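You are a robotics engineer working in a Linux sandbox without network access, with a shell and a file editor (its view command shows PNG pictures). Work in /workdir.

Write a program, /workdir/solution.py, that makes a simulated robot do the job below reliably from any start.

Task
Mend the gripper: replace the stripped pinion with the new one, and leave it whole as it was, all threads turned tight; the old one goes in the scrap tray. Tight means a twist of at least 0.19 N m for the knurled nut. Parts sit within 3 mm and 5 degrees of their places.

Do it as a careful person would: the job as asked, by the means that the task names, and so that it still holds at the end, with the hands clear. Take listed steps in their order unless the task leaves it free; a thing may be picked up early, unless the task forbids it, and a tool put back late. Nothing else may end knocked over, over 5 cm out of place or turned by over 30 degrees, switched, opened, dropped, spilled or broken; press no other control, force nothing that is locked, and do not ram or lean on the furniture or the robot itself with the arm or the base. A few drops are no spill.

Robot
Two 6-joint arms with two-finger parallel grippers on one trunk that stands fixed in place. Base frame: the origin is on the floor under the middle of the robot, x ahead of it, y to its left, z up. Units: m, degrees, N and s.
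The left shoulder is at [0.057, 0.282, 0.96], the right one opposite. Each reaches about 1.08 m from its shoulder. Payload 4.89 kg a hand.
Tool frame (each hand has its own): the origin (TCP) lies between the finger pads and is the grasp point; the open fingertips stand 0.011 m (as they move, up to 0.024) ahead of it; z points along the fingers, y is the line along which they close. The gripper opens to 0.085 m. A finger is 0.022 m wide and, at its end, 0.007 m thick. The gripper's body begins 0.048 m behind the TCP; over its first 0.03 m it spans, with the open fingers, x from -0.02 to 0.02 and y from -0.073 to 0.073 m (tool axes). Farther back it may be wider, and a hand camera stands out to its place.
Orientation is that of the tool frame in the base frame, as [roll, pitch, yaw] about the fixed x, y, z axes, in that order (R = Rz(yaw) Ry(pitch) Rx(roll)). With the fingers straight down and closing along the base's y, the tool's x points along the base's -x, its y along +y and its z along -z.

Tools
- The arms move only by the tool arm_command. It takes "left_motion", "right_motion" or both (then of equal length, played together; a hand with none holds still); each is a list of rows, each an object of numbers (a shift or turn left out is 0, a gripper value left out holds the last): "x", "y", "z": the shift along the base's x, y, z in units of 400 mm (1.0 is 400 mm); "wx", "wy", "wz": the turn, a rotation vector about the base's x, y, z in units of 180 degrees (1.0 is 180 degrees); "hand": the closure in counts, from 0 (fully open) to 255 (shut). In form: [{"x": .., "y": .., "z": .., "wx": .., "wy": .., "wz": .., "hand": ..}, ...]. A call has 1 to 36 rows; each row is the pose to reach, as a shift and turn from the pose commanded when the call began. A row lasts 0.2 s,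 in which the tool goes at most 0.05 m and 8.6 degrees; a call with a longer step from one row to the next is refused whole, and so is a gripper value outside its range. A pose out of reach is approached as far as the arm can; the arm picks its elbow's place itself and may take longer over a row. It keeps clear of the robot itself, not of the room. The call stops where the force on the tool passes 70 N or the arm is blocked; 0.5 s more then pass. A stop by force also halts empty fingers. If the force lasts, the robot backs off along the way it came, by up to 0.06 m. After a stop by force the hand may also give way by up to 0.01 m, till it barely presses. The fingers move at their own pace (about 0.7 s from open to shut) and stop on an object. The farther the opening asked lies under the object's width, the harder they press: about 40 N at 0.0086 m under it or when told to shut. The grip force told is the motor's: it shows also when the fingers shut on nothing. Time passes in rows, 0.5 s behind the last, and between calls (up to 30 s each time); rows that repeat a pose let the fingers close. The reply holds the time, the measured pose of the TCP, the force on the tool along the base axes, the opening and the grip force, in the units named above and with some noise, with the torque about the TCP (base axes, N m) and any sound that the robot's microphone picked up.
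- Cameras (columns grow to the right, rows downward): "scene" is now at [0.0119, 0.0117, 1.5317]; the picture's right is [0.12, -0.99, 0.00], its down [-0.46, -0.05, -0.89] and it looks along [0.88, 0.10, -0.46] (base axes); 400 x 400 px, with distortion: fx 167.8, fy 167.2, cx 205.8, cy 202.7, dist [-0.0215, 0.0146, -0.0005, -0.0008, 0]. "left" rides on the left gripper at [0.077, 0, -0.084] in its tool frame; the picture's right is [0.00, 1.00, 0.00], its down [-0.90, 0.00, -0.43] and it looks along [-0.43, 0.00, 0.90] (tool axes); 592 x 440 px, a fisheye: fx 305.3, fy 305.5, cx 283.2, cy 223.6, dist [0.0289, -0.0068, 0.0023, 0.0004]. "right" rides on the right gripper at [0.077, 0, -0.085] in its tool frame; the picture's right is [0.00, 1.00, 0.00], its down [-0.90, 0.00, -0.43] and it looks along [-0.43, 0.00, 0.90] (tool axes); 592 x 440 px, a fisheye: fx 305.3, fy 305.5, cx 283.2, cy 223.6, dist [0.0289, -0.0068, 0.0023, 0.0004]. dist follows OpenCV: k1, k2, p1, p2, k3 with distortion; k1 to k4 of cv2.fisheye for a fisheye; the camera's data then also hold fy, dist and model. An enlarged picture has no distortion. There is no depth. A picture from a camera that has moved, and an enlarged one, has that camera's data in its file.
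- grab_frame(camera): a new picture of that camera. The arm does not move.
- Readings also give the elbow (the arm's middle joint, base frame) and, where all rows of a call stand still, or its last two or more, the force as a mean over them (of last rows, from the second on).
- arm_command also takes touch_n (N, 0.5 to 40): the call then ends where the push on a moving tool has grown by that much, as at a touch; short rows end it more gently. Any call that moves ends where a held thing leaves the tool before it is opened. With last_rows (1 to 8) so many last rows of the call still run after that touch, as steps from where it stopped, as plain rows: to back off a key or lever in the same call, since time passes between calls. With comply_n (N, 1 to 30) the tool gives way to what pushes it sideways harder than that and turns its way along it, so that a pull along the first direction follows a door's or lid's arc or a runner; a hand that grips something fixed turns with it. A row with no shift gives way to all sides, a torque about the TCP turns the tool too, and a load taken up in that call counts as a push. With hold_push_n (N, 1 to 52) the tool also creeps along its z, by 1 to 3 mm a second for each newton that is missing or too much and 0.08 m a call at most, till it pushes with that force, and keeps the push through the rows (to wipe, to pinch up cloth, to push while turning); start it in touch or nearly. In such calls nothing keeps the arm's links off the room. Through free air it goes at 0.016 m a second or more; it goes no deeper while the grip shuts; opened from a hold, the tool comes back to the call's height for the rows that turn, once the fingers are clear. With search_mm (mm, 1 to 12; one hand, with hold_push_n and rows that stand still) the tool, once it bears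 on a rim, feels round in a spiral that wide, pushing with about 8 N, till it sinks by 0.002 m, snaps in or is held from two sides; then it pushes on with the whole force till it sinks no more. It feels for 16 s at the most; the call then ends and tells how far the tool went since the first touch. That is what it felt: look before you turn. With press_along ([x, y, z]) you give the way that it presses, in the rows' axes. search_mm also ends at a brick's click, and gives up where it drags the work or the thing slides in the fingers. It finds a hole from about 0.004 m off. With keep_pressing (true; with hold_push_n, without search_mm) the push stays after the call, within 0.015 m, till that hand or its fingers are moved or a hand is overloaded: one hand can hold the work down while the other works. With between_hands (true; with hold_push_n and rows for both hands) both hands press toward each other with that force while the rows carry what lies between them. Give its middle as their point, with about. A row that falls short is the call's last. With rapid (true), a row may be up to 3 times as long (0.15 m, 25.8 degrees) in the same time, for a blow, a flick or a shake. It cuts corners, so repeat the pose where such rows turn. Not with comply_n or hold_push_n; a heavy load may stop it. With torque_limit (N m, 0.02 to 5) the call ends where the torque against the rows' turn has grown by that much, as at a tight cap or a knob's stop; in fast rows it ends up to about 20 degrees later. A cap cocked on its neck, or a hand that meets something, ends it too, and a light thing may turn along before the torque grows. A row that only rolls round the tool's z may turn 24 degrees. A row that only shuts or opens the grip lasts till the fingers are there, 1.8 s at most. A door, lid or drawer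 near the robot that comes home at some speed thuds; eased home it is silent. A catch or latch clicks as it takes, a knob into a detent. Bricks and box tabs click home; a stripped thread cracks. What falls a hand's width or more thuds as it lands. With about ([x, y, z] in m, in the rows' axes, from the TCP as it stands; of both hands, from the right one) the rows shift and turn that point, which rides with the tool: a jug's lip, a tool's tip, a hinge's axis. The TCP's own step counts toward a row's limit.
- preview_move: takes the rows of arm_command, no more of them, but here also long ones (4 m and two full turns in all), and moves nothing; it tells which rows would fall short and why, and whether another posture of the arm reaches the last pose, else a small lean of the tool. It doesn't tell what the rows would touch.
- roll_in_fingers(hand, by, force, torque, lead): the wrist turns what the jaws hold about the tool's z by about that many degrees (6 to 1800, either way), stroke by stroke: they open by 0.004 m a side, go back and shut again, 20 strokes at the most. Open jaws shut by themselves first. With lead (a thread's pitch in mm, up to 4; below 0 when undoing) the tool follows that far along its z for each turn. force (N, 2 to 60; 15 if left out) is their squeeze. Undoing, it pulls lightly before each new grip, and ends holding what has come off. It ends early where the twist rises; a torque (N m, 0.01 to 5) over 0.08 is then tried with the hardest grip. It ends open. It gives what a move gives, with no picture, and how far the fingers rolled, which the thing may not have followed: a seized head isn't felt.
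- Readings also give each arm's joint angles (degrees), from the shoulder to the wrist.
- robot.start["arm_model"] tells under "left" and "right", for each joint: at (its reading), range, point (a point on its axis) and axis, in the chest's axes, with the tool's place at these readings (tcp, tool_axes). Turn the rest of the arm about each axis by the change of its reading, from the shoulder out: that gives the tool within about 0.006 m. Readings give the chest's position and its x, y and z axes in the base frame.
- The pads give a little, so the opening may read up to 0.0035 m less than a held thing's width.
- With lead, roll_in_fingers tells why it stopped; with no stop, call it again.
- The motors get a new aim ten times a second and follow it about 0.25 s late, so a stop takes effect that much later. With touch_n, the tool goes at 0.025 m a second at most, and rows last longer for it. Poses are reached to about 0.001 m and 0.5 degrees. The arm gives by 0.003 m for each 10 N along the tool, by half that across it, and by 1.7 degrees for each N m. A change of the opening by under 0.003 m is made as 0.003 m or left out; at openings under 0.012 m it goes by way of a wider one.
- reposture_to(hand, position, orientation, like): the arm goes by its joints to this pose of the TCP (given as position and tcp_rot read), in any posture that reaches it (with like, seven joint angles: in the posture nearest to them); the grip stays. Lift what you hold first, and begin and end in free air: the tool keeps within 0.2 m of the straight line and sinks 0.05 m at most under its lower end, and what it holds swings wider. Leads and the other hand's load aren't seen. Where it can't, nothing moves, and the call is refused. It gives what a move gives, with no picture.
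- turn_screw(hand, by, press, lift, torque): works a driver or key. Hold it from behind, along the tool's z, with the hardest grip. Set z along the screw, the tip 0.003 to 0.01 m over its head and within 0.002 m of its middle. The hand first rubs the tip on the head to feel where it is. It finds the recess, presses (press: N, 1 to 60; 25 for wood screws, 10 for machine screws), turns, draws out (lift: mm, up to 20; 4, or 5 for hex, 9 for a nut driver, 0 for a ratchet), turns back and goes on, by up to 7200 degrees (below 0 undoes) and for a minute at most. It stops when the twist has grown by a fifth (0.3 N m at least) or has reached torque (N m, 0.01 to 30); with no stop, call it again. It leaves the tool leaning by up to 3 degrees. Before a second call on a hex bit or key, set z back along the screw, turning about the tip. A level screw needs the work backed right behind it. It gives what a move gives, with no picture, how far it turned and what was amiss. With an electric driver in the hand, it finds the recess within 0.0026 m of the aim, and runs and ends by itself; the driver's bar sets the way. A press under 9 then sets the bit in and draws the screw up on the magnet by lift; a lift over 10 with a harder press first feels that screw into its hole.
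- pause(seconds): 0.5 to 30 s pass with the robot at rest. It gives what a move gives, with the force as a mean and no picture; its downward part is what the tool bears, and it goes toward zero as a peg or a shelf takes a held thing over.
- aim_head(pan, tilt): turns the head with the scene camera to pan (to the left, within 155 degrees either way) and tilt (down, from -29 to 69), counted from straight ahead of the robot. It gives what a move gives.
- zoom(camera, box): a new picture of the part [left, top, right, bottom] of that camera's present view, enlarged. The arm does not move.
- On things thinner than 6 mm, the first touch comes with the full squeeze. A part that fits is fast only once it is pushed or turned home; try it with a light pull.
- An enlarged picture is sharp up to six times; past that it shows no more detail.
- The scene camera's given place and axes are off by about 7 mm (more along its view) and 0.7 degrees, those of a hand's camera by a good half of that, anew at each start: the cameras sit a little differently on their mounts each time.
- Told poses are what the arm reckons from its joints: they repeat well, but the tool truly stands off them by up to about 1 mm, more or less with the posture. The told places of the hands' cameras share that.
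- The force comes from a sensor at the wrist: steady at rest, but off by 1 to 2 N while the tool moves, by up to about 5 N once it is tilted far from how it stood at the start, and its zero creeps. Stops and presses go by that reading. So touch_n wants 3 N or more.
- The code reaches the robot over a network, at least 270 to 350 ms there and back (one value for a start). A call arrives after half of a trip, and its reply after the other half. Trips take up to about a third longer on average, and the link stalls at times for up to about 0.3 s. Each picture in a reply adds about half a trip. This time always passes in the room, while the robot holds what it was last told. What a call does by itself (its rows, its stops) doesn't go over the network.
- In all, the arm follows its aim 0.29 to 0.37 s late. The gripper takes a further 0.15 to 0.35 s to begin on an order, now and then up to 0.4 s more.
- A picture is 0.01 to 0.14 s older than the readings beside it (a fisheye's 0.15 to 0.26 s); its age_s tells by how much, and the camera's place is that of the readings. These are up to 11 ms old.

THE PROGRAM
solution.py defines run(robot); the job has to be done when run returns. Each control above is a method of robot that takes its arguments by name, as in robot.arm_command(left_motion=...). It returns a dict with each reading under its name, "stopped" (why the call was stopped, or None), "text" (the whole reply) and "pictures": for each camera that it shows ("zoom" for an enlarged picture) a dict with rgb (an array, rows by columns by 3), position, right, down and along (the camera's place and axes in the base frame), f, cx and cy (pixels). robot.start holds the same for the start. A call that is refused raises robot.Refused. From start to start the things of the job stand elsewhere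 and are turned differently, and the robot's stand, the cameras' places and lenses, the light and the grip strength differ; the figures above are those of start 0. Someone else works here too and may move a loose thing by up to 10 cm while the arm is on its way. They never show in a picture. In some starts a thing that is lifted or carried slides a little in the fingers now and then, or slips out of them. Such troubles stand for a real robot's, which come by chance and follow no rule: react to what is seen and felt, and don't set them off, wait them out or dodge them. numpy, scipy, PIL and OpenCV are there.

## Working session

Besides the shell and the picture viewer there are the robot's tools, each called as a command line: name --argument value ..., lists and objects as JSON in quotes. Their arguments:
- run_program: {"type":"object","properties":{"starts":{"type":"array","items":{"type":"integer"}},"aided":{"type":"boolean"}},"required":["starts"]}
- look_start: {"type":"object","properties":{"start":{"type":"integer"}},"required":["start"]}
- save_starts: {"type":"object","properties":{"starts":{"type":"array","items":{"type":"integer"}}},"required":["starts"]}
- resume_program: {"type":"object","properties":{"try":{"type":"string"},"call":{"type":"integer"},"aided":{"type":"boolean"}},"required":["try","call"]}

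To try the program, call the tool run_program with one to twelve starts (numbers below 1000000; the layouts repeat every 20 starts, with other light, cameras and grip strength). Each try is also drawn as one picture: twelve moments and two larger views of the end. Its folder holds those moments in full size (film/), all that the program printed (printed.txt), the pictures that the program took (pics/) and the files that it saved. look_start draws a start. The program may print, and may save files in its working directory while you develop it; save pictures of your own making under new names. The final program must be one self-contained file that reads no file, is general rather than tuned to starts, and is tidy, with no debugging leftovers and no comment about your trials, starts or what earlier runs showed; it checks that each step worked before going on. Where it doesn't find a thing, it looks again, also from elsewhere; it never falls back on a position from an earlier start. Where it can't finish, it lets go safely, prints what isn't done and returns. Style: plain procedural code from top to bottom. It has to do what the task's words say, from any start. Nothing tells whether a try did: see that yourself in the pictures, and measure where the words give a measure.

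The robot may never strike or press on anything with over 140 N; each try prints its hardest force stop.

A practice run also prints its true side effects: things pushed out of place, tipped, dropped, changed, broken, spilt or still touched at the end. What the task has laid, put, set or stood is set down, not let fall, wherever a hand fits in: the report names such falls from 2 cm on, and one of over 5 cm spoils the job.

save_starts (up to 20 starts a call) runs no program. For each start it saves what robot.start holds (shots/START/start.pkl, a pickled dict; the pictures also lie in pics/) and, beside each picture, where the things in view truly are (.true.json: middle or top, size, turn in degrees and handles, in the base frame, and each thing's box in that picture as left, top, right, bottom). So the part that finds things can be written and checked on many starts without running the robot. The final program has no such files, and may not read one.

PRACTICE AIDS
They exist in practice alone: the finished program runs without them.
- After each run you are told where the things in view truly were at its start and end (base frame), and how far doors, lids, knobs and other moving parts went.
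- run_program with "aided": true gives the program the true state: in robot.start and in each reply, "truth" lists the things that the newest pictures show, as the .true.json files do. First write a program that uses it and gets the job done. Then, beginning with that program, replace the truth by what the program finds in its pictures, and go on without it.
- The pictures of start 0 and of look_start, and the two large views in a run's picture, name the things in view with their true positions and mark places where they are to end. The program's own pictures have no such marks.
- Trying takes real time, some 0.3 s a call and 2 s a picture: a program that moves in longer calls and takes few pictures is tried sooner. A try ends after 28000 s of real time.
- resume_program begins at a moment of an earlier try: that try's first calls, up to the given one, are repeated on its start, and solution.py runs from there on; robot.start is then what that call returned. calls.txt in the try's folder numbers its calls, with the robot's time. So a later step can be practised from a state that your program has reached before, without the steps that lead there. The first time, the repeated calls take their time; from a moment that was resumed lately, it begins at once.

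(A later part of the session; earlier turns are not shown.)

View /workdir/dev/endpics.png

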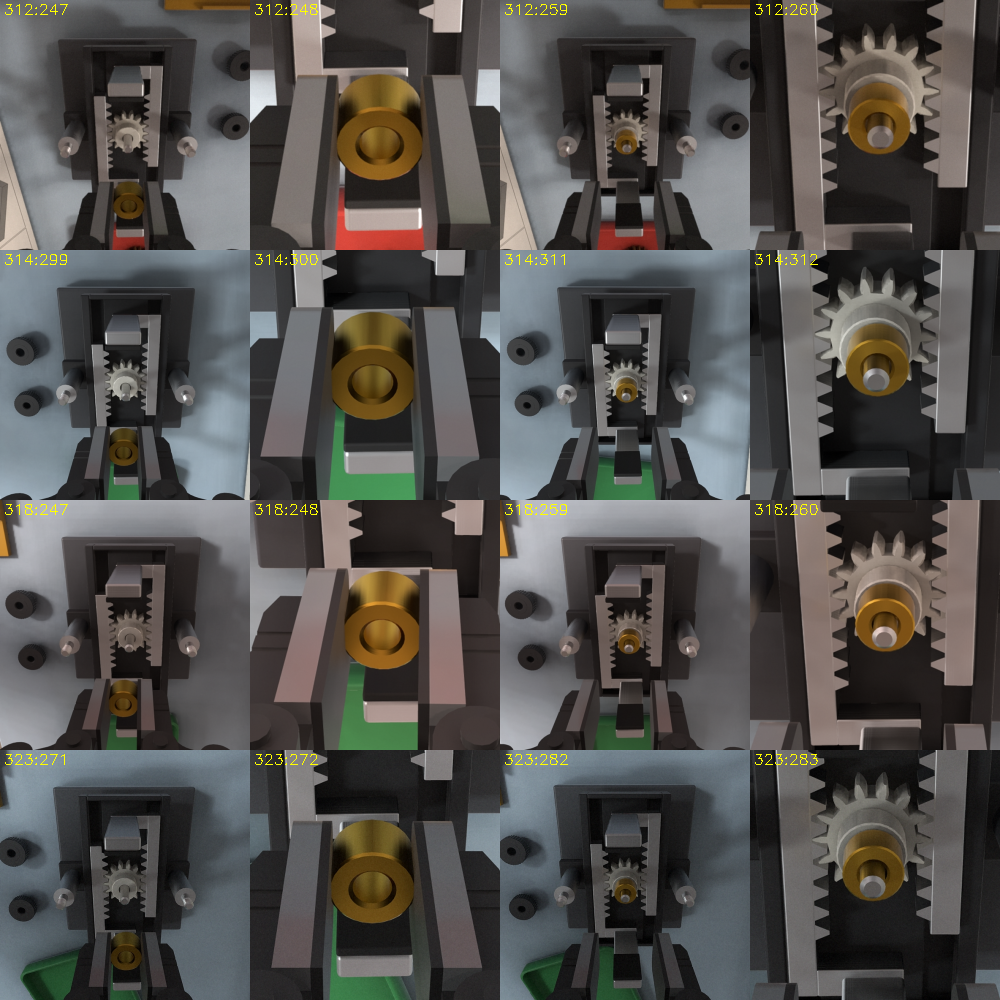

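run_program --starts '[324,325,326,327,328,329,330,331,90012,512347,777773,31418]'

```text
start 324: the program ran to its end; ended at 865 s after 402 calls; force stops 0; side effects: none; picture: runs/051_start324/film.png
truly, at the start (base frame, m): rack jaw middle [0.784, -0.09, 0.817], turned -90.0 degrees; rack jaw middle [0.77, -0.11, 0.817], turned 90.0 degrees; new pinion middle [0.74, -0.308, 0.754], turned -89.0 degrees; shaft bracket middle [0.777, -0.1, 0.823], turned -90.0 degrees; knurled nut middle [0.736, -0.1, 0.83], turned -90.0 degrees; knurled nut middle [0.818, -0.1, 0.83], turned -90.0 degrees; stripped pinion middle [0.777, -0.101, 0.795], turned 0.0 degrees; grip scrap top [0.777, 0.09, 0.744], turned -90.0 degrees; planet gear middle [0.727, -0.417, 0.755], turned -90.0 degrees; planet gear middle [0.807, -0.417, 0.755], turned -90.0 degrees; spares tray middle [0.74, -0.308, 0.749], turned -89.0 degrees; ring gear board middle [0.807, -0.515, 0.744], turned -90.0 degrees; hand knob middle [0.72, -0.615, 0.758], turned 0.0 degrees; ring gear middle [0.835, -0.562, 0.755], turned -90.0 degrees; motor driver middle [0.722, 0.275, 0.758], turned -90.0 degrees; planet gear middle [0.887, -0.417, 0.755], turned -90.0 degrees
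truly, at the end (base frame, m): rack jaw middle [0.784, -0.089, 0.817], turned -90.0 degrees; rack jaw middle [0.77, -0.111, 0.817], turned 90.0 degrees; new pinion middle [0.777, -0.1, 0.795], turned 1.0 degrees; brass collar middle [0.777, -0.1, 0.811], turned -90.0 degrees; shaft bracket middle [0.777, -0.101, 0.823], turned -90.0 degrees; knurled nut middle [0.736, -0.1, 0.83], turned 75.0 degrees; knurled nut middle [0.818, -0.1, 0.83], turned 104.0 degrees; stripped pinion middle [0.764, 0.083, 0.754], turned -55.0 degrees; grip scrap top [0.777, 0.09, 0.744], turned -90.0 degrees; planet gear middle [0.727, -0.417, 0.755], turned -90.0 degrees
The gripper is mended and the stripped pinion is in the scrap tray.

start 325: the program ran to its end; ended at 931 s after 391 calls; force stops 0; side effects: none; picture: runs/051_start325/film.png
truly, at the start (base frame, m): rack jaw middle [0.784, -0.09, 0.817], turned -90.0 degrees; rack jaw middle [0.77, -0.11, 0.817], turned 90.0 degrees; new pinion middle [0.766, -0.264, 0.754], turned -91.0 degrees; shaft bracket middle [0.777, -0.1, 0.823], turned -90.0 degrees; knurled nut middle [0.736, -0.1, 0.83], turned -90.0 degrees; knurled nut middle [0.818, -0.1, 0.83], turned -90.0 degrees; stripped pinion middle [0.777, -0.101, 0.795], turned 0.0 degrees; grip scrap top [0.777, 0.09, 0.744], turned -90.0 degrees; motor driver middle [0.722, 0.275, 0.758], turned -90.0 degrees; control board middle [0.737, 0.345, 0.758], turned -90.0 degrees; range sensor middle [0.792, 0.23, 0.763], turned -90.0 degrees; beacon middle [0.807, 0.32, 0.762], turned -90.0 degrees; battery pack middle [0.742, 0.42, 0.758], turned -90.0 degrees; module board middle [0.807, 0.32, 0.744], turned -90.0 degrees; scrap tray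 middle [0.777, 0.09, 0.749], turned -90.0 degrees; planet gear middle [0.727, -0.417, 0.755], turned -90.0 degrees
truly, at the end (base frame, m): rack jaw middle [0.784, -0.09, 0.817], turned -89.0 degrees; rack jaw middle [0.77, -0.11, 0.817], turned 91.0 degrees; new pinion middle [0.777, -0.1, 0.795], turned -2.0 degrees; brass collar middle [0.777, -0.1, 0.811], turned -90.0 degrees; shaft bracket middle [0.776, -0.101, 0.823], turned -90.0 degrees; knurled nut middle [0.736, -0.1, 0.83], turned 71.0 degrees; knurled nut middle [0.818, -0.1, 0.83], turned 80.0 degrees; stripped pinion middle [0.765, 0.08, 0.754], turned -55.0 degrees; grip scrap top [0.777, 0.09, 0.744], turned -90.0 degrees; planet gear middle [0.727, -0.417, 0.755], turned -90.0 degrees
The gripper is mended and the stripped pinion is in the scrap tray.

start 326: the program ran to its end; ended at 809 s after 364 calls; force stops 0; side effects: none; picture: runs/051_start326/film.png
truly, at the start (base frame, m): rack jaw middle [0.784, 0.01, 0.817], turned -90.0 degrees; rack jaw middle [0.77, -0.01, 0.817], turned 90.0 degrees; new pinion middle [0.736, -0.168, 0.754], turned -93.0 degrees; shaft bracket middle [0.777, 0.0, 0.823], turned -90.0 degrees; knurled nut middle [0.736, 0.0, 0.83], turned -90.0 degrees; knurled nut middle [0.818, 0.0, 0.83], turned -90.0 degrees; stripped pinion middle [0.777, -0.001, 0.795], turned 0.0 degrees; grip scrap top [0.777, 0.19, 0.744], turned -90.0 degrees; motor driver middle [0.722, 0.375, 0.758], turned -90.0 degrees; range sensor middle [0.792, 0.33, 0.763], turned -90.0 degrees; control board middle [0.737, 0.445, 0.758], turned -90.0 degrees; beacon middle [0.807, 0.42, 0.762], turned -90.0 degrees; scrap tray middle [0.777, 0.19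, 0.749], turned -90.0 degrees; module board middle [0.807, 0.42, 0.744], turned -90.0 degrees; battery pack middle [0.742, 0.52, 0.758], turned -90.0 degrees; rover wheel middle [0.882, 0.327, 0.756], turned -90.0 degrees
truly, at the end (base frame, m): rack jaw middle [0.784, 0.01, 0.817], turned -90.0 degrees; rack jaw middle [0.77, -0.01, 0.817], turned 90.0 degrees; new pinion middle [0.777, 0.0, 0.795], turned 0.0 degrees; brass collar middle [0.777, 0.0, 0.811], turned -110.0 degrees; shaft bracket middle [0.777, 0.0, 0.823], turned -90.0 degrees; knurled nut middle [0.736, 0.0, 0.83], turned 77.0 degrees; knurled nut middle [0.818, 0.0, 0.83], turned 102.0 degrees; stripped pinion middle [0.764, 0.181, 0.754], turned -51.0 degrees; grip scrap top [0.777, 0.19, 0.744], turned -90.0 degrees; hand knob middle [0.72, -0.515, 0.758], turned 0.0 degrees
The gripper is mended and the stripped pinion is in the scrap tray.

start 327: the program ran to its end; ended at 870 s after 384 calls; force stops 0; side effects: none; picture: runs/051_start327/film.png
truly, at the start (base frame, m): rack jaw middle [0.834, -0.04, 0.817], turned -90.0 degrees; rack jaw middle [0.82, -0.06, 0.817], turned 90.0 degrees; new pinion middle [0.821, -0.228, 0.754], turned -106.0 degrees; shaft bracket middle [0.827, -0.05, 0.823], turned -90.0 degrees; knurled nut middle [0.786, -0.05, 0.83], turned -90.0 degrees; knurled nut middle [0.868, -0.05, 0.83], turned -90.0 degrees; stripped pinion middle [0.827, -0.051, 0.795], turned 0.0 degrees; grip scrap top [0.827, 0.14, 0.744], turned -90.0 degrees; motor driver middle [0.772, 0.325, 0.758], turned -90.0 degrees; control board middle [0.787, 0.395, 0.758], turned -90.0 degrees; range sensor middle [0.842, 0.28, 0.763], turned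 -90.0 degrees; planet gear middle [0.777, -0.367, 0.755], turned -90.0 degrees; beacon middle [0.857, 0.37, 0.762], turned -90.0 degrees; battery pack middle [0.792, 0.47, 0.758], turned -90.0 degrees; spares tray middle [0.821, -0.228, 0.749], turned -106.0 degrees; module board middle [0.857, 0.37, 0.744], turned -90.0 degrees
truly, at the end (base frame, m): rack jaw middle [0.834, -0.04, 0.817], turned -90.0 degrees; rack jaw middle [0.82, -0.061, 0.817], turned 90.0 degrees; new pinion middle [0.827, -0.05, 0.795], turned -25.0 degrees; shaft bracket middle [0.827, -0.05, 0.823], turned -90.0 degrees; knurled nut middle [0.786, -0.05, 0.83], turned 77.0 degrees; knurled nut middle [0.868, -0.05, 0.83], turned 79.0 degrees; stripped pinion middle [0.815, 0.131, 0.754], turned -54.0 degrees; grip scrap top [0.827, 0.14, 0.744], turned -90.0 degrees
The gripper is mended and the stripped pinion is in the scrap tray.

start 328: the program ran to its end; ended at 896 s after 390 calls; force stops 0; side effects: none; picture: runs/051_start328/film.png
truly, at the start (base frame, m): rack jaw middle [0.784, 0.11, 0.817], turned -90.0 degrees; rack jaw middle [0.77, 0.09, 0.817], turned 90.0 degrees; new pinion middle [0.759, -0.082, 0.754], turned -99.0 degrees; shaft bracket middle [0.777, 0.1, 0.823], turned -90.0 degrees; knurled nut middle [0.736, 0.1, 0.83], turned -90.0 degrees; knurled nut middle [0.818, 0.1, 0.83], turned -90.0 degrees; stripped pinion middle [0.777, 0.099, 0.795], turned 0.0 degrees; grip scrap top [0.777, 0.29, 0.744], turned -90.0 degrees; scrap tray middle [0.777, 0.29, 0.749], turned -90.0 degrees; planet gear middle [0.727, -0.217, 0.755], turned -90.0 degrees; range sensor middle [0.792, 0.43, 0.763], turned -90.0 degrees; motor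 driver middle [0.722, 0.475, 0.758], turned -90.0 degrees; planet gear middle [0.807, -0.217, 0.755], turned -90.0 degrees; gripper body middle [0.777, 0.1, 0.785], turned -90.0 degrees; rover wheel middle [0.882, 0.427, 0.756], turned -90.0 degrees; spares tray middle [0.759, -0.082, 0.749], turned -99.0 degrees
truly, at the end (base frame, m): rack jaw middle [0.784, 0.11, 0.817], turned -90.0 degrees; rack jaw middle [0.77, 0.089, 0.817], turned 90.0 degrees; new pinion middle [0.777, 0.1, 0.795], turned 180.0 degrees; brass collar middle [0.777, 0.1, 0.811], turned -92.0 degrees; shaft bracket middle [0.777, 0.099, 0.823], turned -90.0 degrees; knurled nut middle [0.736, 0.1, 0.83], turned 96.0 degrees; knurled nut middle [0.818, 0.1, 0.83], turned 104.0 degrees; stripped pinion middle [0.768, 0.282, 0.754], turned 68.0 degrees; grip scrap top [0.777, 0.29, 0.744], turned -90.0 degrees; motor driver middle [0.722, 0.475, 0.758], turned -90.0 degrees; hand knob middle [0.72, -0.415, 0.758], turned 0.0 degrees
The gripper is mended and the stripped pinion is in the scrap tray.

start 329: the program ran to its end; ended at 834 s after 361 calls; force stops 0; side effects: none; picture: runs/051_start329/film.png
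truly, at the start (base frame, m): rack jaw middle [0.784, 0.06, 0.817], turned -90.0 degrees; rack jaw middle [0.77, 0.04, 0.817], turned 90.0 degrees; new pinion middle [0.728, -0.139, 0.754], turned -68.0 degrees; shaft bracket middle [0.777, 0.05, 0.823], turned -90.0 degrees; grip scrap top [0.777, 0.24, 0.744], turned -90.0 degrees; spares tray middle [0.728, -0.139, 0.749], turned -68.0 degrees; planet gear middle [0.727, -0.267, 0.755], turned -90.0 degrees; planet gear middle [0.807, -0.267, 0.755], turned -90.0 degrees; motor driver middle [0.722, 0.425, 0.758], turned -90.0 degrees; scrap tray middle [0.777, 0.24, 0.749], turned -90.0 degrees; gripper body middle [0.777, 0.05, 0.785], turned -90.0 degrees
truly, at the end (base frame, m): rack jaw middle [0.784, 0.061, 0.817], turned -90.0 degrees; rack jaw middle [0.769, 0.04, 0.817], turned 90.0 degrees; new pinion middle [0.777, 0.051, 0.795], turned -154.0 degrees; brass collar middle [0.776, 0.05, 0.811], turned -90.0 degrees; shaft bracket middle [0.777, 0.051, 0.823], turned -90.0 degrees; knurled nut middle [0.736, 0.05, 0.83], turned 100.0 degrees; knurled nut middle [0.818, 0.05, 0.83], turned 82.0 degrees; stripped pinion middle [0.765, 0.231, 0.754], turned 74.0 degrees; grip scrap top [0.777, 0.24, 0.744], turned -90.0 degrees; hand knob middle [0.72, -0.465, 0.758], turned 0.0 degrees; motor driver middle [0.722, 0.425, 0.758], turned -90.0 degrees
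The gripper is mended and the stripped pinion is in the scrap tray.

start 330: the program ran to its end; ended at 930 s after 423 calls; force stops 0; side effects: none; picture: runs/051_start330/film.png
truly, at the start (base frame, m): rack jaw middle [0.834, -0.04, 0.817], turned -90.0 degrees; rack jaw middle [0.82, -0.06, 0.817], turned 90.0 degrees; new pinion middle [0.801, -0.249, 0.754], turned -79.0 degrees; shaft bracket middle [0.827, -0.05, 0.823], turned -90.0 degrees; knurled nut middle [0.786, -0.05, 0.83], turned -90.0 degrees; knurled nut middle [0.868, -0.05, 0.83], turned -90.0 degrees; stripped pinion middle [0.827, -0.051, 0.795], turned 0.0 degrees; grip scrap top [0.827, 0.14, 0.744], turned -90.0 degrees; planet gear middle [0.777, -0.367, 0.755], turned -90.0 degrees; spares tray middle [0.801, -0.249, 0.749], turned -79.0 degrees; planet gear middle [0.857, -0.367, 0.755], turned -90.0 degrees; gripper body middle [0.827, -0.05, 0.785], turned -90.0 degrees; motor driver middle [0.772, 0.325, 0.758], turned -90.0 degrees; planet gear middle [0.937, -0.367, 0.755], turned -90.0 degrees; ring gear board middle [0.857, -0.465, 0.744], turned -90.0 degrees
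truly, at the end (base frame, m): rack jaw middle [0.834, -0.04, 0.817], turned -90.0 degrees; rack jaw middle [0.82, -0.061, 0.817], turned 90.0 degrees; new pinion middle [0.827, -0.05, 0.795], turned 0.0 degrees; brass collar middle [0.827, -0.05, 0.811], turned -90.0 degrees; shaft bracket middle [0.826, -0.05, 0.823], turned -90.0 degrees; knurled nut middle [0.786, -0.05, 0.83], turned 66.0 degrees; knurled nut middle [0.868, -0.05, 0.83], turned 67.0 degrees; stripped pinion middle [0.814, 0.13, 0.754], turned -70.0 degrees; grip scrap top [0.827, 0.14, 0.744], turned -90.0 degrees
Trying again: the far nut slipped out of the fingers.
Trying again: the near nut slipped out of the fingers.
The gripper is mended and the stripped pinion is in the scrap tray.

start 331: the program ran to its end; ended at 813 s after 362 calls; force stops 0; side effects: none; picture: runs/051_start331/film.png
truly, at the start (base frame, m): rack jaw middle [0.834, 0.11, 0.817], turned -90.0 degrees; rack jaw middle [0.82, 0.09, 0.817], turned 90.0 degrees; new pinion middle [0.753, -0.054, 0.754], turned -94.0 degrees; shaft bracket middle [0.827, 0.1, 0.823], turned -90.0 degrees; knurled nut middle [0.786, 0.1, 0.83], turned -90.0 degrees; knurled nut middle [0.868, 0.1, 0.83], turned -90.0 degrees; stripped pinion middle [0.827, 0.099, 0.795], turned 0.0 degrees; grip scrap top [0.827, 0.29, 0.744], turned -90.0 degrees; planet gear middle [0.777, -0.217, 0.755], turned -90.0 degrees; spares tray middle [0.753, -0.054, 0.749], turned -94.0 degrees; planet gear middle [0.857, -0.217, 0.755], turned -90.0 degrees
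truly, at the end (base frame, m): rack jaw middle [0.834, 0.111, 0.817], turned -90.0 degrees; rack jaw middle [0.819, 0.09, 0.817], turned 90.0 degrees; new pinion middle [0.827, 0.101, 0.795], turned 179.0 degrees; shaft bracket middle [0.827, 0.1, 0.823], turned -91.0 degrees; knurled nut middle [0.786, 0.101, 0.83], turned 104.0 degrees; knurled nut middle [0.868, 0.1, 0.83], turned 107.0 degrees; stripped pinion middle [0.818, 0.282, 0.754], turned 80.0 degrees; grip scrap top [0.827, 0.29, 0.744], turned -90.0 degrees
The gripper is mended and the stripped pinion is in the scrap tray.

start 90012: the program ran to its end; ended at 855 s after 381 calls; force stops 0; side effects: none; picture: runs/051_start90012/film.png
truly, at the start (base frame, m): rack jaw middle [0.784, 0.01, 0.817], turned -90.0 degrees; rack jaw middle [0.77, -0.01, 0.817], turned 90.0 degrees; new pinion middle [0.736, -0.203, 0.754], turned -85.0 degrees; shaft bracket middle [0.777, 0.0, 0.823], turned -90.0 degrees; knurled nut middle [0.736, 0.0, 0.83], turned -90.0 degrees; knurled nut middle [0.818, 0.0, 0.83], turned -90.0 degrees; stripped pinion middle [0.777, -0.001, 0.795], turned 0.0 degrees; grip scrap top [0.777, 0.19, 0.744], turned -90.0 degrees; spares tray middle [0.736, -0.203, 0.749], turned -85.0 degrees; planet gear middle [0.727, -0.317, 0.755], turned -90.0 degrees; planet gear middle [0.807, -0.317, 0.755], turned -90.0 degrees; gripper body middle [0.777, 0.0, 0.785], turned -90.0 degrees; ring gear board middle [0.807, -0.415, 0.744], turned -90.0 degrees; planet gear middle [0.887, -0.317, 0.755], turned -90.0 degrees; hand knob middle [0.72, -0.515, 0.758], turned 0.0 degrees; scrap tray middle [0.777, 0.19, 0.749], turned -90.0 degrees
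truly, at the end (base frame, m): rack jaw middle [0.784, 0.011, 0.817], turned -90.0 degrees; rack jaw middle [0.77, -0.01, 0.817], turned 90.0 degrees; new pinion middle [0.777, 0.0, 0.795], turned 0.0 degrees; brass collar middle [0.777, 0.0, 0.811], turned -90.0 degrees; shaft bracket middle [0.776, 0.0, 0.823], turned -90.0 degrees; knurled nut middle [0.736, 0.0, 0.83], turned 97.0 degrees; knurled nut middle [0.818, 0.0, 0.83], turned 97.0 degrees; stripped pinion middle [0.764, 0.184, 0.754], turned -49.0 degrees; grip scrap top [0.777, 0.19, 0.744], turned -90.0 degrees; hand knob middle [0.72, -0.515, 0.758], turned 0.0 degrees
The gripper is mended and the stripped pinion is in the scrap tray.

start 512347: the program ran to its end; ended at 896 s after 394 calls; force stops 0; side effects: none; picture: runs/051_start512347/film.png
truly, at the start (base frame, m): rack jaw middle [0.834, -0.04, 0.817], turned -90.0 degrees; rack jaw middle [0.82, -0.06, 0.817], turned 90.0 degrees; new pinion middle [0.821, -0.228, 0.754], turned -106.0 degrees; shaft bracket middle [0.827, -0.05, 0.823], turned -90.0 degrees; knurled nut middle [0.786, -0.05, 0.83], turned -90.0 degrees; knurled nut middle [0.868, -0.05, 0.83], turned -90.0 degrees; stripped pinion middle [0.827, -0.051, 0.795], turned 0.0 degrees; grip scrap top [0.827, 0.14, 0.744], turned -90.0 degrees; motor driver middle [0.772, 0.325, 0.758], turned -90.0 degrees; range sensor middle [0.842, 0.28, 0.763], turned -90.0 degrees; control board middle [0.787, 0.395, 0.758], turned -90.0 degrees; scrap tray middle [0.827, 0.14, 0.749], turned -90.0 degrees; beacon middle [0.857, 0.37, 0.762], turned -90.0 degrees; module board middle [0.857, 0.37, 0.744], turned -90.0 degrees; battery pack middle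 [0.792, 0.47, 0.758], turned -90.0 degrees; rover wheel middle [0.932, 0.277, 0.756], turned -90.0 degrees
truly, at the end (base frame, m): rack jaw middle [0.834, -0.039, 0.817], turned -90.0 degrees; rack jaw middle [0.82, -0.06, 0.817], turned 90.0 degrees; new pinion middle [0.827, -0.05, 0.795], turned -26.0 degrees; brass collar middle [0.827, -0.05, 0.811], turned -90.0 degrees; shaft bracket middle [0.827, -0.049, 0.823], turned -90.0 degrees; knurled nut middle [0.786, -0.05, 0.83], turned 82.0 degrees; knurled nut middle [0.868, -0.05, 0.83], turned 71.0 degrees; stripped pinion middle [0.815, 0.129, 0.754], turned -53.0 degrees; grip scrap top [0.827, 0.14, 0.744], turned -90.0 degrees
The gripper is mended and the stripped pinion is in the scrap tray.

start 777773: the program ran to its end; ended at 835 s after 364 calls; force stops 0; side effects: none; picture: runs/051_start777773/film.png
truly, at the start (base frame, m): rack jaw middle [0.884, -0.09, 0.817], turned -90.0 degrees; rack jaw middle [0.87, -0.11, 0.817], turned 90.0 degrees; new pinion middle [0.866, -0.259, 0.754], turned -99.0 degrees; shaft bracket middle [0.877, -0.1, 0.823], turned -90.0 degrees; knurled nut middle [0.836, -0.1, 0.83], turned -90.0 degrees; knurled nut middle [0.918, -0.1, 0.83], turned -90.0 degrees; stripped pinion middle [0.877, -0.101, 0.795], turned 0.0 degrees; grip scrap top [0.877, 0.09, 0.744], turned -90.0 degrees; motor driver middle [0.822, 0.275, 0.758], turned -90.0 degrees; control board middle [0.837, 0.345, 0.758], turned -90.0 degrees; range sensor middle [0.892, 0.23, 0.763], turned -90.0 degrees; battery pack middle [0.842, 0.42, 0.758], turned -90.0 degrees; beacon middle [0.907, 0.32, 0.762], turned -90.0 degrees; planet gear middle [0.827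, -0.417, 0.755], turned -90.0 degrees; module board middle [0.907, 0.32, 0.744], turned -90.0 degrees; spares tray middle [0.866, -0.259, 0.749], turned -99.0 degrees
truly, at the end (base frame, m): rack jaw middle [0.884, -0.089, 0.817], turned -90.0 degrees; rack jaw middle [0.87, -0.11, 0.817], turned 90.0 degrees; new pinion middle [0.877, -0.1, 0.795], turned 0.0 degrees; brass collar middle [0.877, -0.1, 0.811], turned -90.0 degrees; shaft bracket middle [0.877, -0.099, 0.823], turned -90.0 degrees; knurled nut middle [0.836, -0.1, 0.83], turned 102.0 degrees; knurled nut middle [0.918, -0.1, 0.83], turned 43.0 degrees; stripped pinion middle [0.862, 0.081, 0.754], turned -58.0 degrees; grip scrap top [0.877, 0.09, 0.744], turned -90.0 degrees
The gripper is mended and the stripped pinion is in the scrap tray.

start 31418: the program ran to its end; ended at 805 s after 362 calls; force stops 0; side effects: none; picture: runs/051_start31418/film.png
truly, at the start (base frame, m): rack jaw middle [0.784, 0.06, 0.817], turned -90.0 degrees; rack jaw middle [0.77, 0.04, 0.817], turned 90.0 degrees; new pinion middle [0.773, -0.129, 0.754], turned -88.0 degrees; shaft bracket middle [0.777, 0.05, 0.823], turned -90.0 degrees; knurled nut middle [0.736, 0.05, 0.83], turned -90.0 degrees; knurled nut middle [0.818, 0.05, 0.83], turned -90.0 degrees; stripped pinion middle [0.777, 0.049, 0.795], turned 0.0 degrees; grip scrap top [0.777, 0.24, 0.744], turned -90.0 degrees; planet gear middle [0.727, -0.267, 0.755], turned -90.0 degrees; planet gear middle [0.807, -0.267, 0.755], turned -90.0 degrees; hand knob middle [0.72, -0.465, 0.758], turned 0.0 degrees; spares tray middle [0.773, -0.129, 0.749], turned -88.0 degrees; ring gear board middle [0.807, -0.365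, 0.744], turned -90.0 degrees; ring gear middle [0.835, -0.412, 0.755], turned -90.0 degrees; planet gear middle [0.887, -0.267, 0.755], turned -90.0 degrees; motor driver middle [0.722, 0.425, 0.758], turned -90.0 degrees
truly, at the end (base frame, m): rack jaw middle [0.784, 0.061, 0.817], turned -90.0 degrees; rack jaw middle [0.77, 0.04, 0.817], turned 90.0 degrees; new pinion middle [0.777, 0.051, 0.795], turned -180.0 degrees; brass collar middle [0.777, 0.05, 0.811], turned -90.0 degrees; shaft bracket middle [0.778, 0.05, 0.823], turned -90.0 degrees; knurled nut middle [0.736, 0.05, 0.83], turned 103.0 degrees; knurled nut middle [0.818, 0.05, 0.83], turned 104.0 degrees; stripped pinion middle [0.769, 0.231, 0.754], turned 76.0 degrees; grip scrap top [0.777, 0.24, 0.744], turned -90.0 degrees; hand knob middle [0.72, -0.465, 0.758], turned 0.0 degrees; motor driver middle [0.722, 0.425, 0.758], turned -90.0 degrees
The gripper is mended and the stripped pinion is in the scrap tray.
```

```bash
cd /workdir && python3 - <<'E'
import glob,cv2,numpy as np
def pics(r): return sorted(glob.glob(f'/workdir/runs/{r}/pics/*_zoom.png'), key=lambda p:int(p.split('/')[-1].split('_')[0]))
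rows=[]
for r,idx in (('051_start327',[-17,-16,-12,-4,-1]),('051_start331',[-17,-16,-12,-4,-1])):
    ps=pics(r); rows.append([(r,ps[i]) for i in idx])
ps=pics('051_start330'); print(len(ps),[p.split('/')[-1][:3] for p in ps])
ps2=pics('051_start329'); print(len(ps2),[p.split('/')[-1][:3] for p in ps2])
out=[]
for row in rows:
    ims=[]
    for r,p in row:
        im=cv2.resize(cv2.imread(p),(250,250),interpolation=cv2.INTER_AREA)
        cv2.putText(im,r.split('start')[1]+':'+p.split('/')[-1][:3],(3,14),0,0.5,(0,255,255),1); ims.append(im)
    out.append(np.hstack(ims))
cv2.imwrite('dev/endpics.png',np.vstack(out))
ims=[]
for p in ps[6:]:
    im=cv2.resize(cv2.imread(p),(140,140),interpolation=cv2.INTER_AREA)
    cv2.putText(im,p.split('/')[-1][:3],(3,14),0,0.5,(0,255,255),1); ims.append(im)
while len(ims)%10: ims.append(0*ims[0])
cv2.imwrite('dev/all330.png',np.vstack([np.hstack(ims[i:i+10]) for i in range(0,len(ims),10)]))
E
```

```text
67 ['005', '008', '010', '013', '016', '019', '031', '034', '081', '091', '132', '141', '149', '158', '166', '175', '183', '193', '194', '197', '199', '201', '204', '206', '208', '212', '219', '220', '250', '251', '252', '256', '263', '264', '275', '276', '279', '286', '287', '298', '299', '302', '311', '313', '315', '317', '319', '321', '325', '332', '333', '386', '396', '397', '399', '401', '403', '405', '407', '409', '412', '420', '421', '469', '470', '473', '474']
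51 ['005', '008', '010', '013', '016', '019', '031', '034', '081', '091', '132', '142', '149', '158', '166', '175', '183', '193', '194', '197', '199', '202', '204', '206', '208', '212', '219', '220', '234', '235', '236', '240', '247', '248', '259', '260', '263', '270', '271', '282', '283', '286', '294', '295', '344', '352', '353', '405', '406', '409', '410']
```

View /workdir/dev/endpics.png

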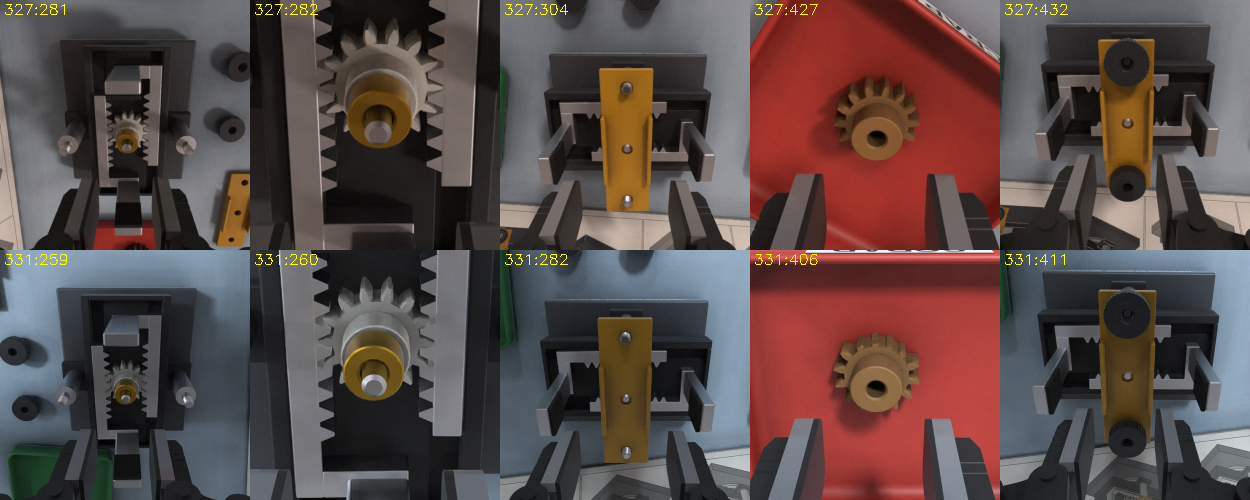

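View /workdir/dev/all330.png

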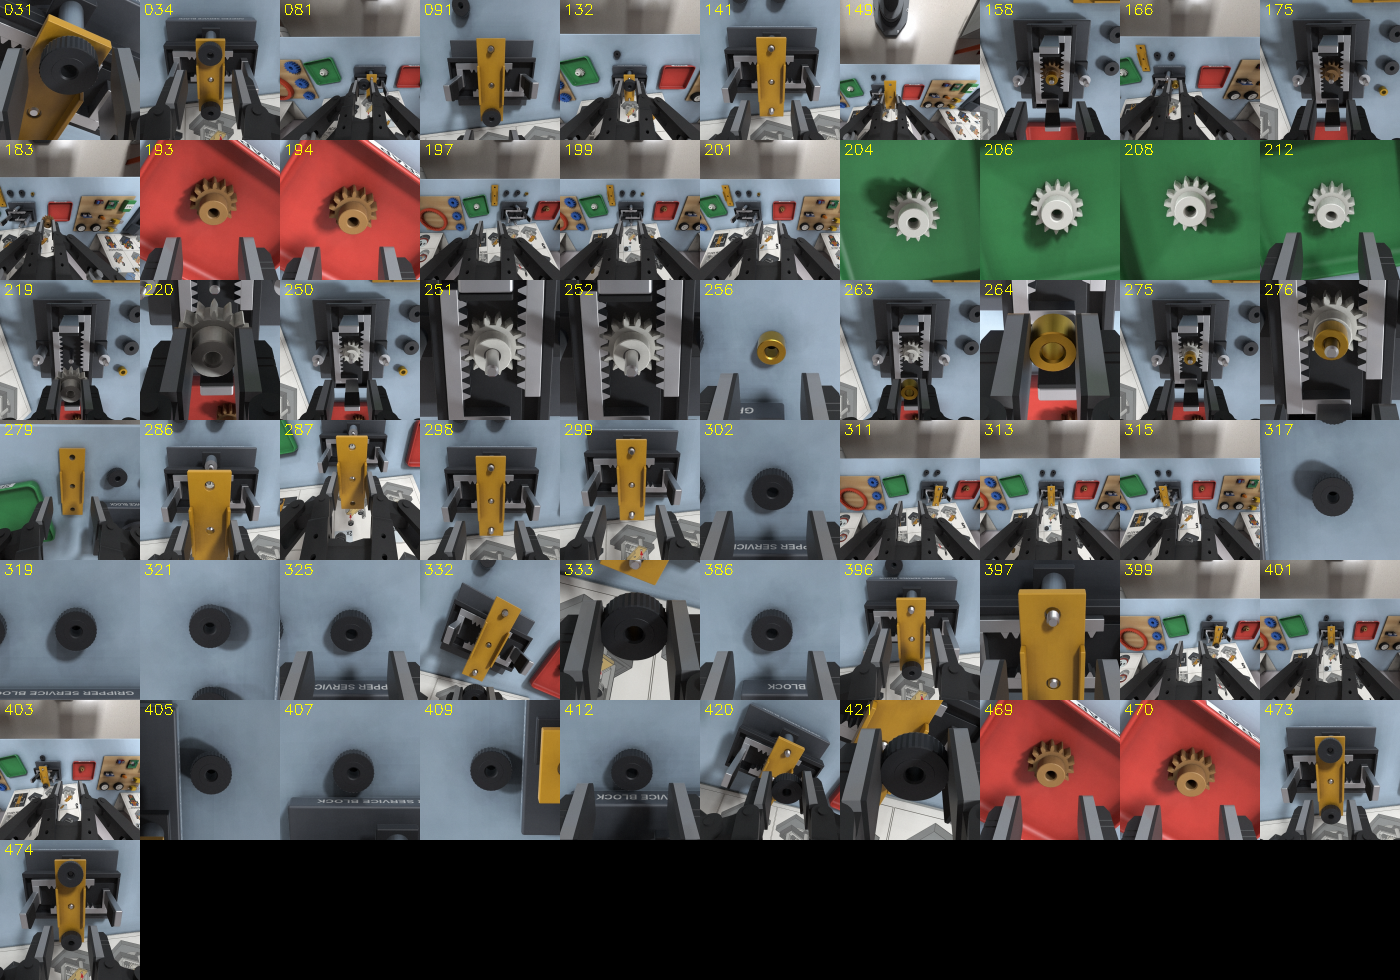

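```bash
cd /workdir && cmp solution.py runs/051_start330/solution.py && cmp solution.py runs/050_start312/solution.py && echo identical; python3 -m pyflakes solution.py; grep -n "#" solution.py | grep -v "# -----" | cut -c1-170; grep -nE "open\(|pickle|imwrite|truth|np\.(load|save)" solution.py; grep -h "Trying again\|Looking again\|isn't done" runs/05[01]_*/printed.txt | sort | uniq -c; grep -l "Trying again" runs/05[01]_*/printed.txt; grep -l "is mended" runs/05[01]_*/printed.txt | wc -l
```

```text
identical
21:TABLE = 740.0   # the table's usual height; it is measured by touch
22:CLEAR = 135.0   # fingertips this far above the table pass over the model, with any part in them
23:REACH = 1020.0  # how far from the shoulder a leaning hand can work
24:STROKE = 336.0  # one sweep of the wrist
25:ARC = 12.0      # how far a deep grip on a nut can turn either way between the flanges
26:PROBE = 5.5     # how far a part is lowered to try whether it goes on
27:TIGHT = 0.19    # N m
28:SURE = 0.18     # a part that scores this much has been recognised; half of it will do for want of a better find
110:# Boxes that the block fills, each as its lowest and its highest corner; the other half is the same, turned round.
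115:# seat: the part's place on the block. peg: the height at which it comes free. grip: the fingertips' height on it.
124:# The round parts as stacks of drums, each with radius, bottom and top, and their bores' radii.
137:# Tones relative to the table's, as middle and spread of log red/green, log blue/green and log brightness.
660:    if name not in job["loose"]:  # the spare is looked for in its tray first
675:    if name == "bracket" and middle[2] > job["table"] + 9.5:  # unless both flanges show, they are underneath
747:    if name == "bracket":  # close to a wall it is pinched by its free flange; turning it end for end comes last
888:    if name == "bracket":  # it alone is long enough to show how far it has slid down
924:    if tilt[0, 2] > 0.25:  # a hand that leans forward has its wrist swung out to its own side
961:    above[0] = min(above[0], job["model"][0][0] + 40)  # the leaflet stands behind the model
1038:        axes, yaws = axes @ FLIP, (-60,)  # it is laid down as it is, with one end towards the arm
1047:    if z > RACK_TOP and under_pad > 0:  # it is drawn out from under the jaw's pad
1085:                axes = axes @ rz(180)  # its ends look alike, so it is taken to point as it did before
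1100:    tip = tip - [0.7, 0.7, 0] * (measured_pose()[0] - job["tip"])  # the arm tends to miss its aim the same way again
1109:    if not check_grasp() and job["attempt"] < 4:  # the last attempts go by feel alone
1232:        if rode_off:  # a finger that climbs onto the nut can shift the model
1318:        trust = LEVEL - 0.85 * np.outer(sight, sight)  # a picture tells little about distance
      1 Trying again: the bracket slipped out of the fingers.
      2 Trying again: the collar slipped out of the fingers.
      1 Trying again: the far nut slipped out of the fingers.
      1 Trying again: the fingers missed the collar.
      1 Trying again: the near nut slipped out of the fingers.
runs/050_start314/printed.txt
runs/050_start320/printed.txt
runs/051_start330/printed.txt
24
python3.13: No module named pyflakes
```

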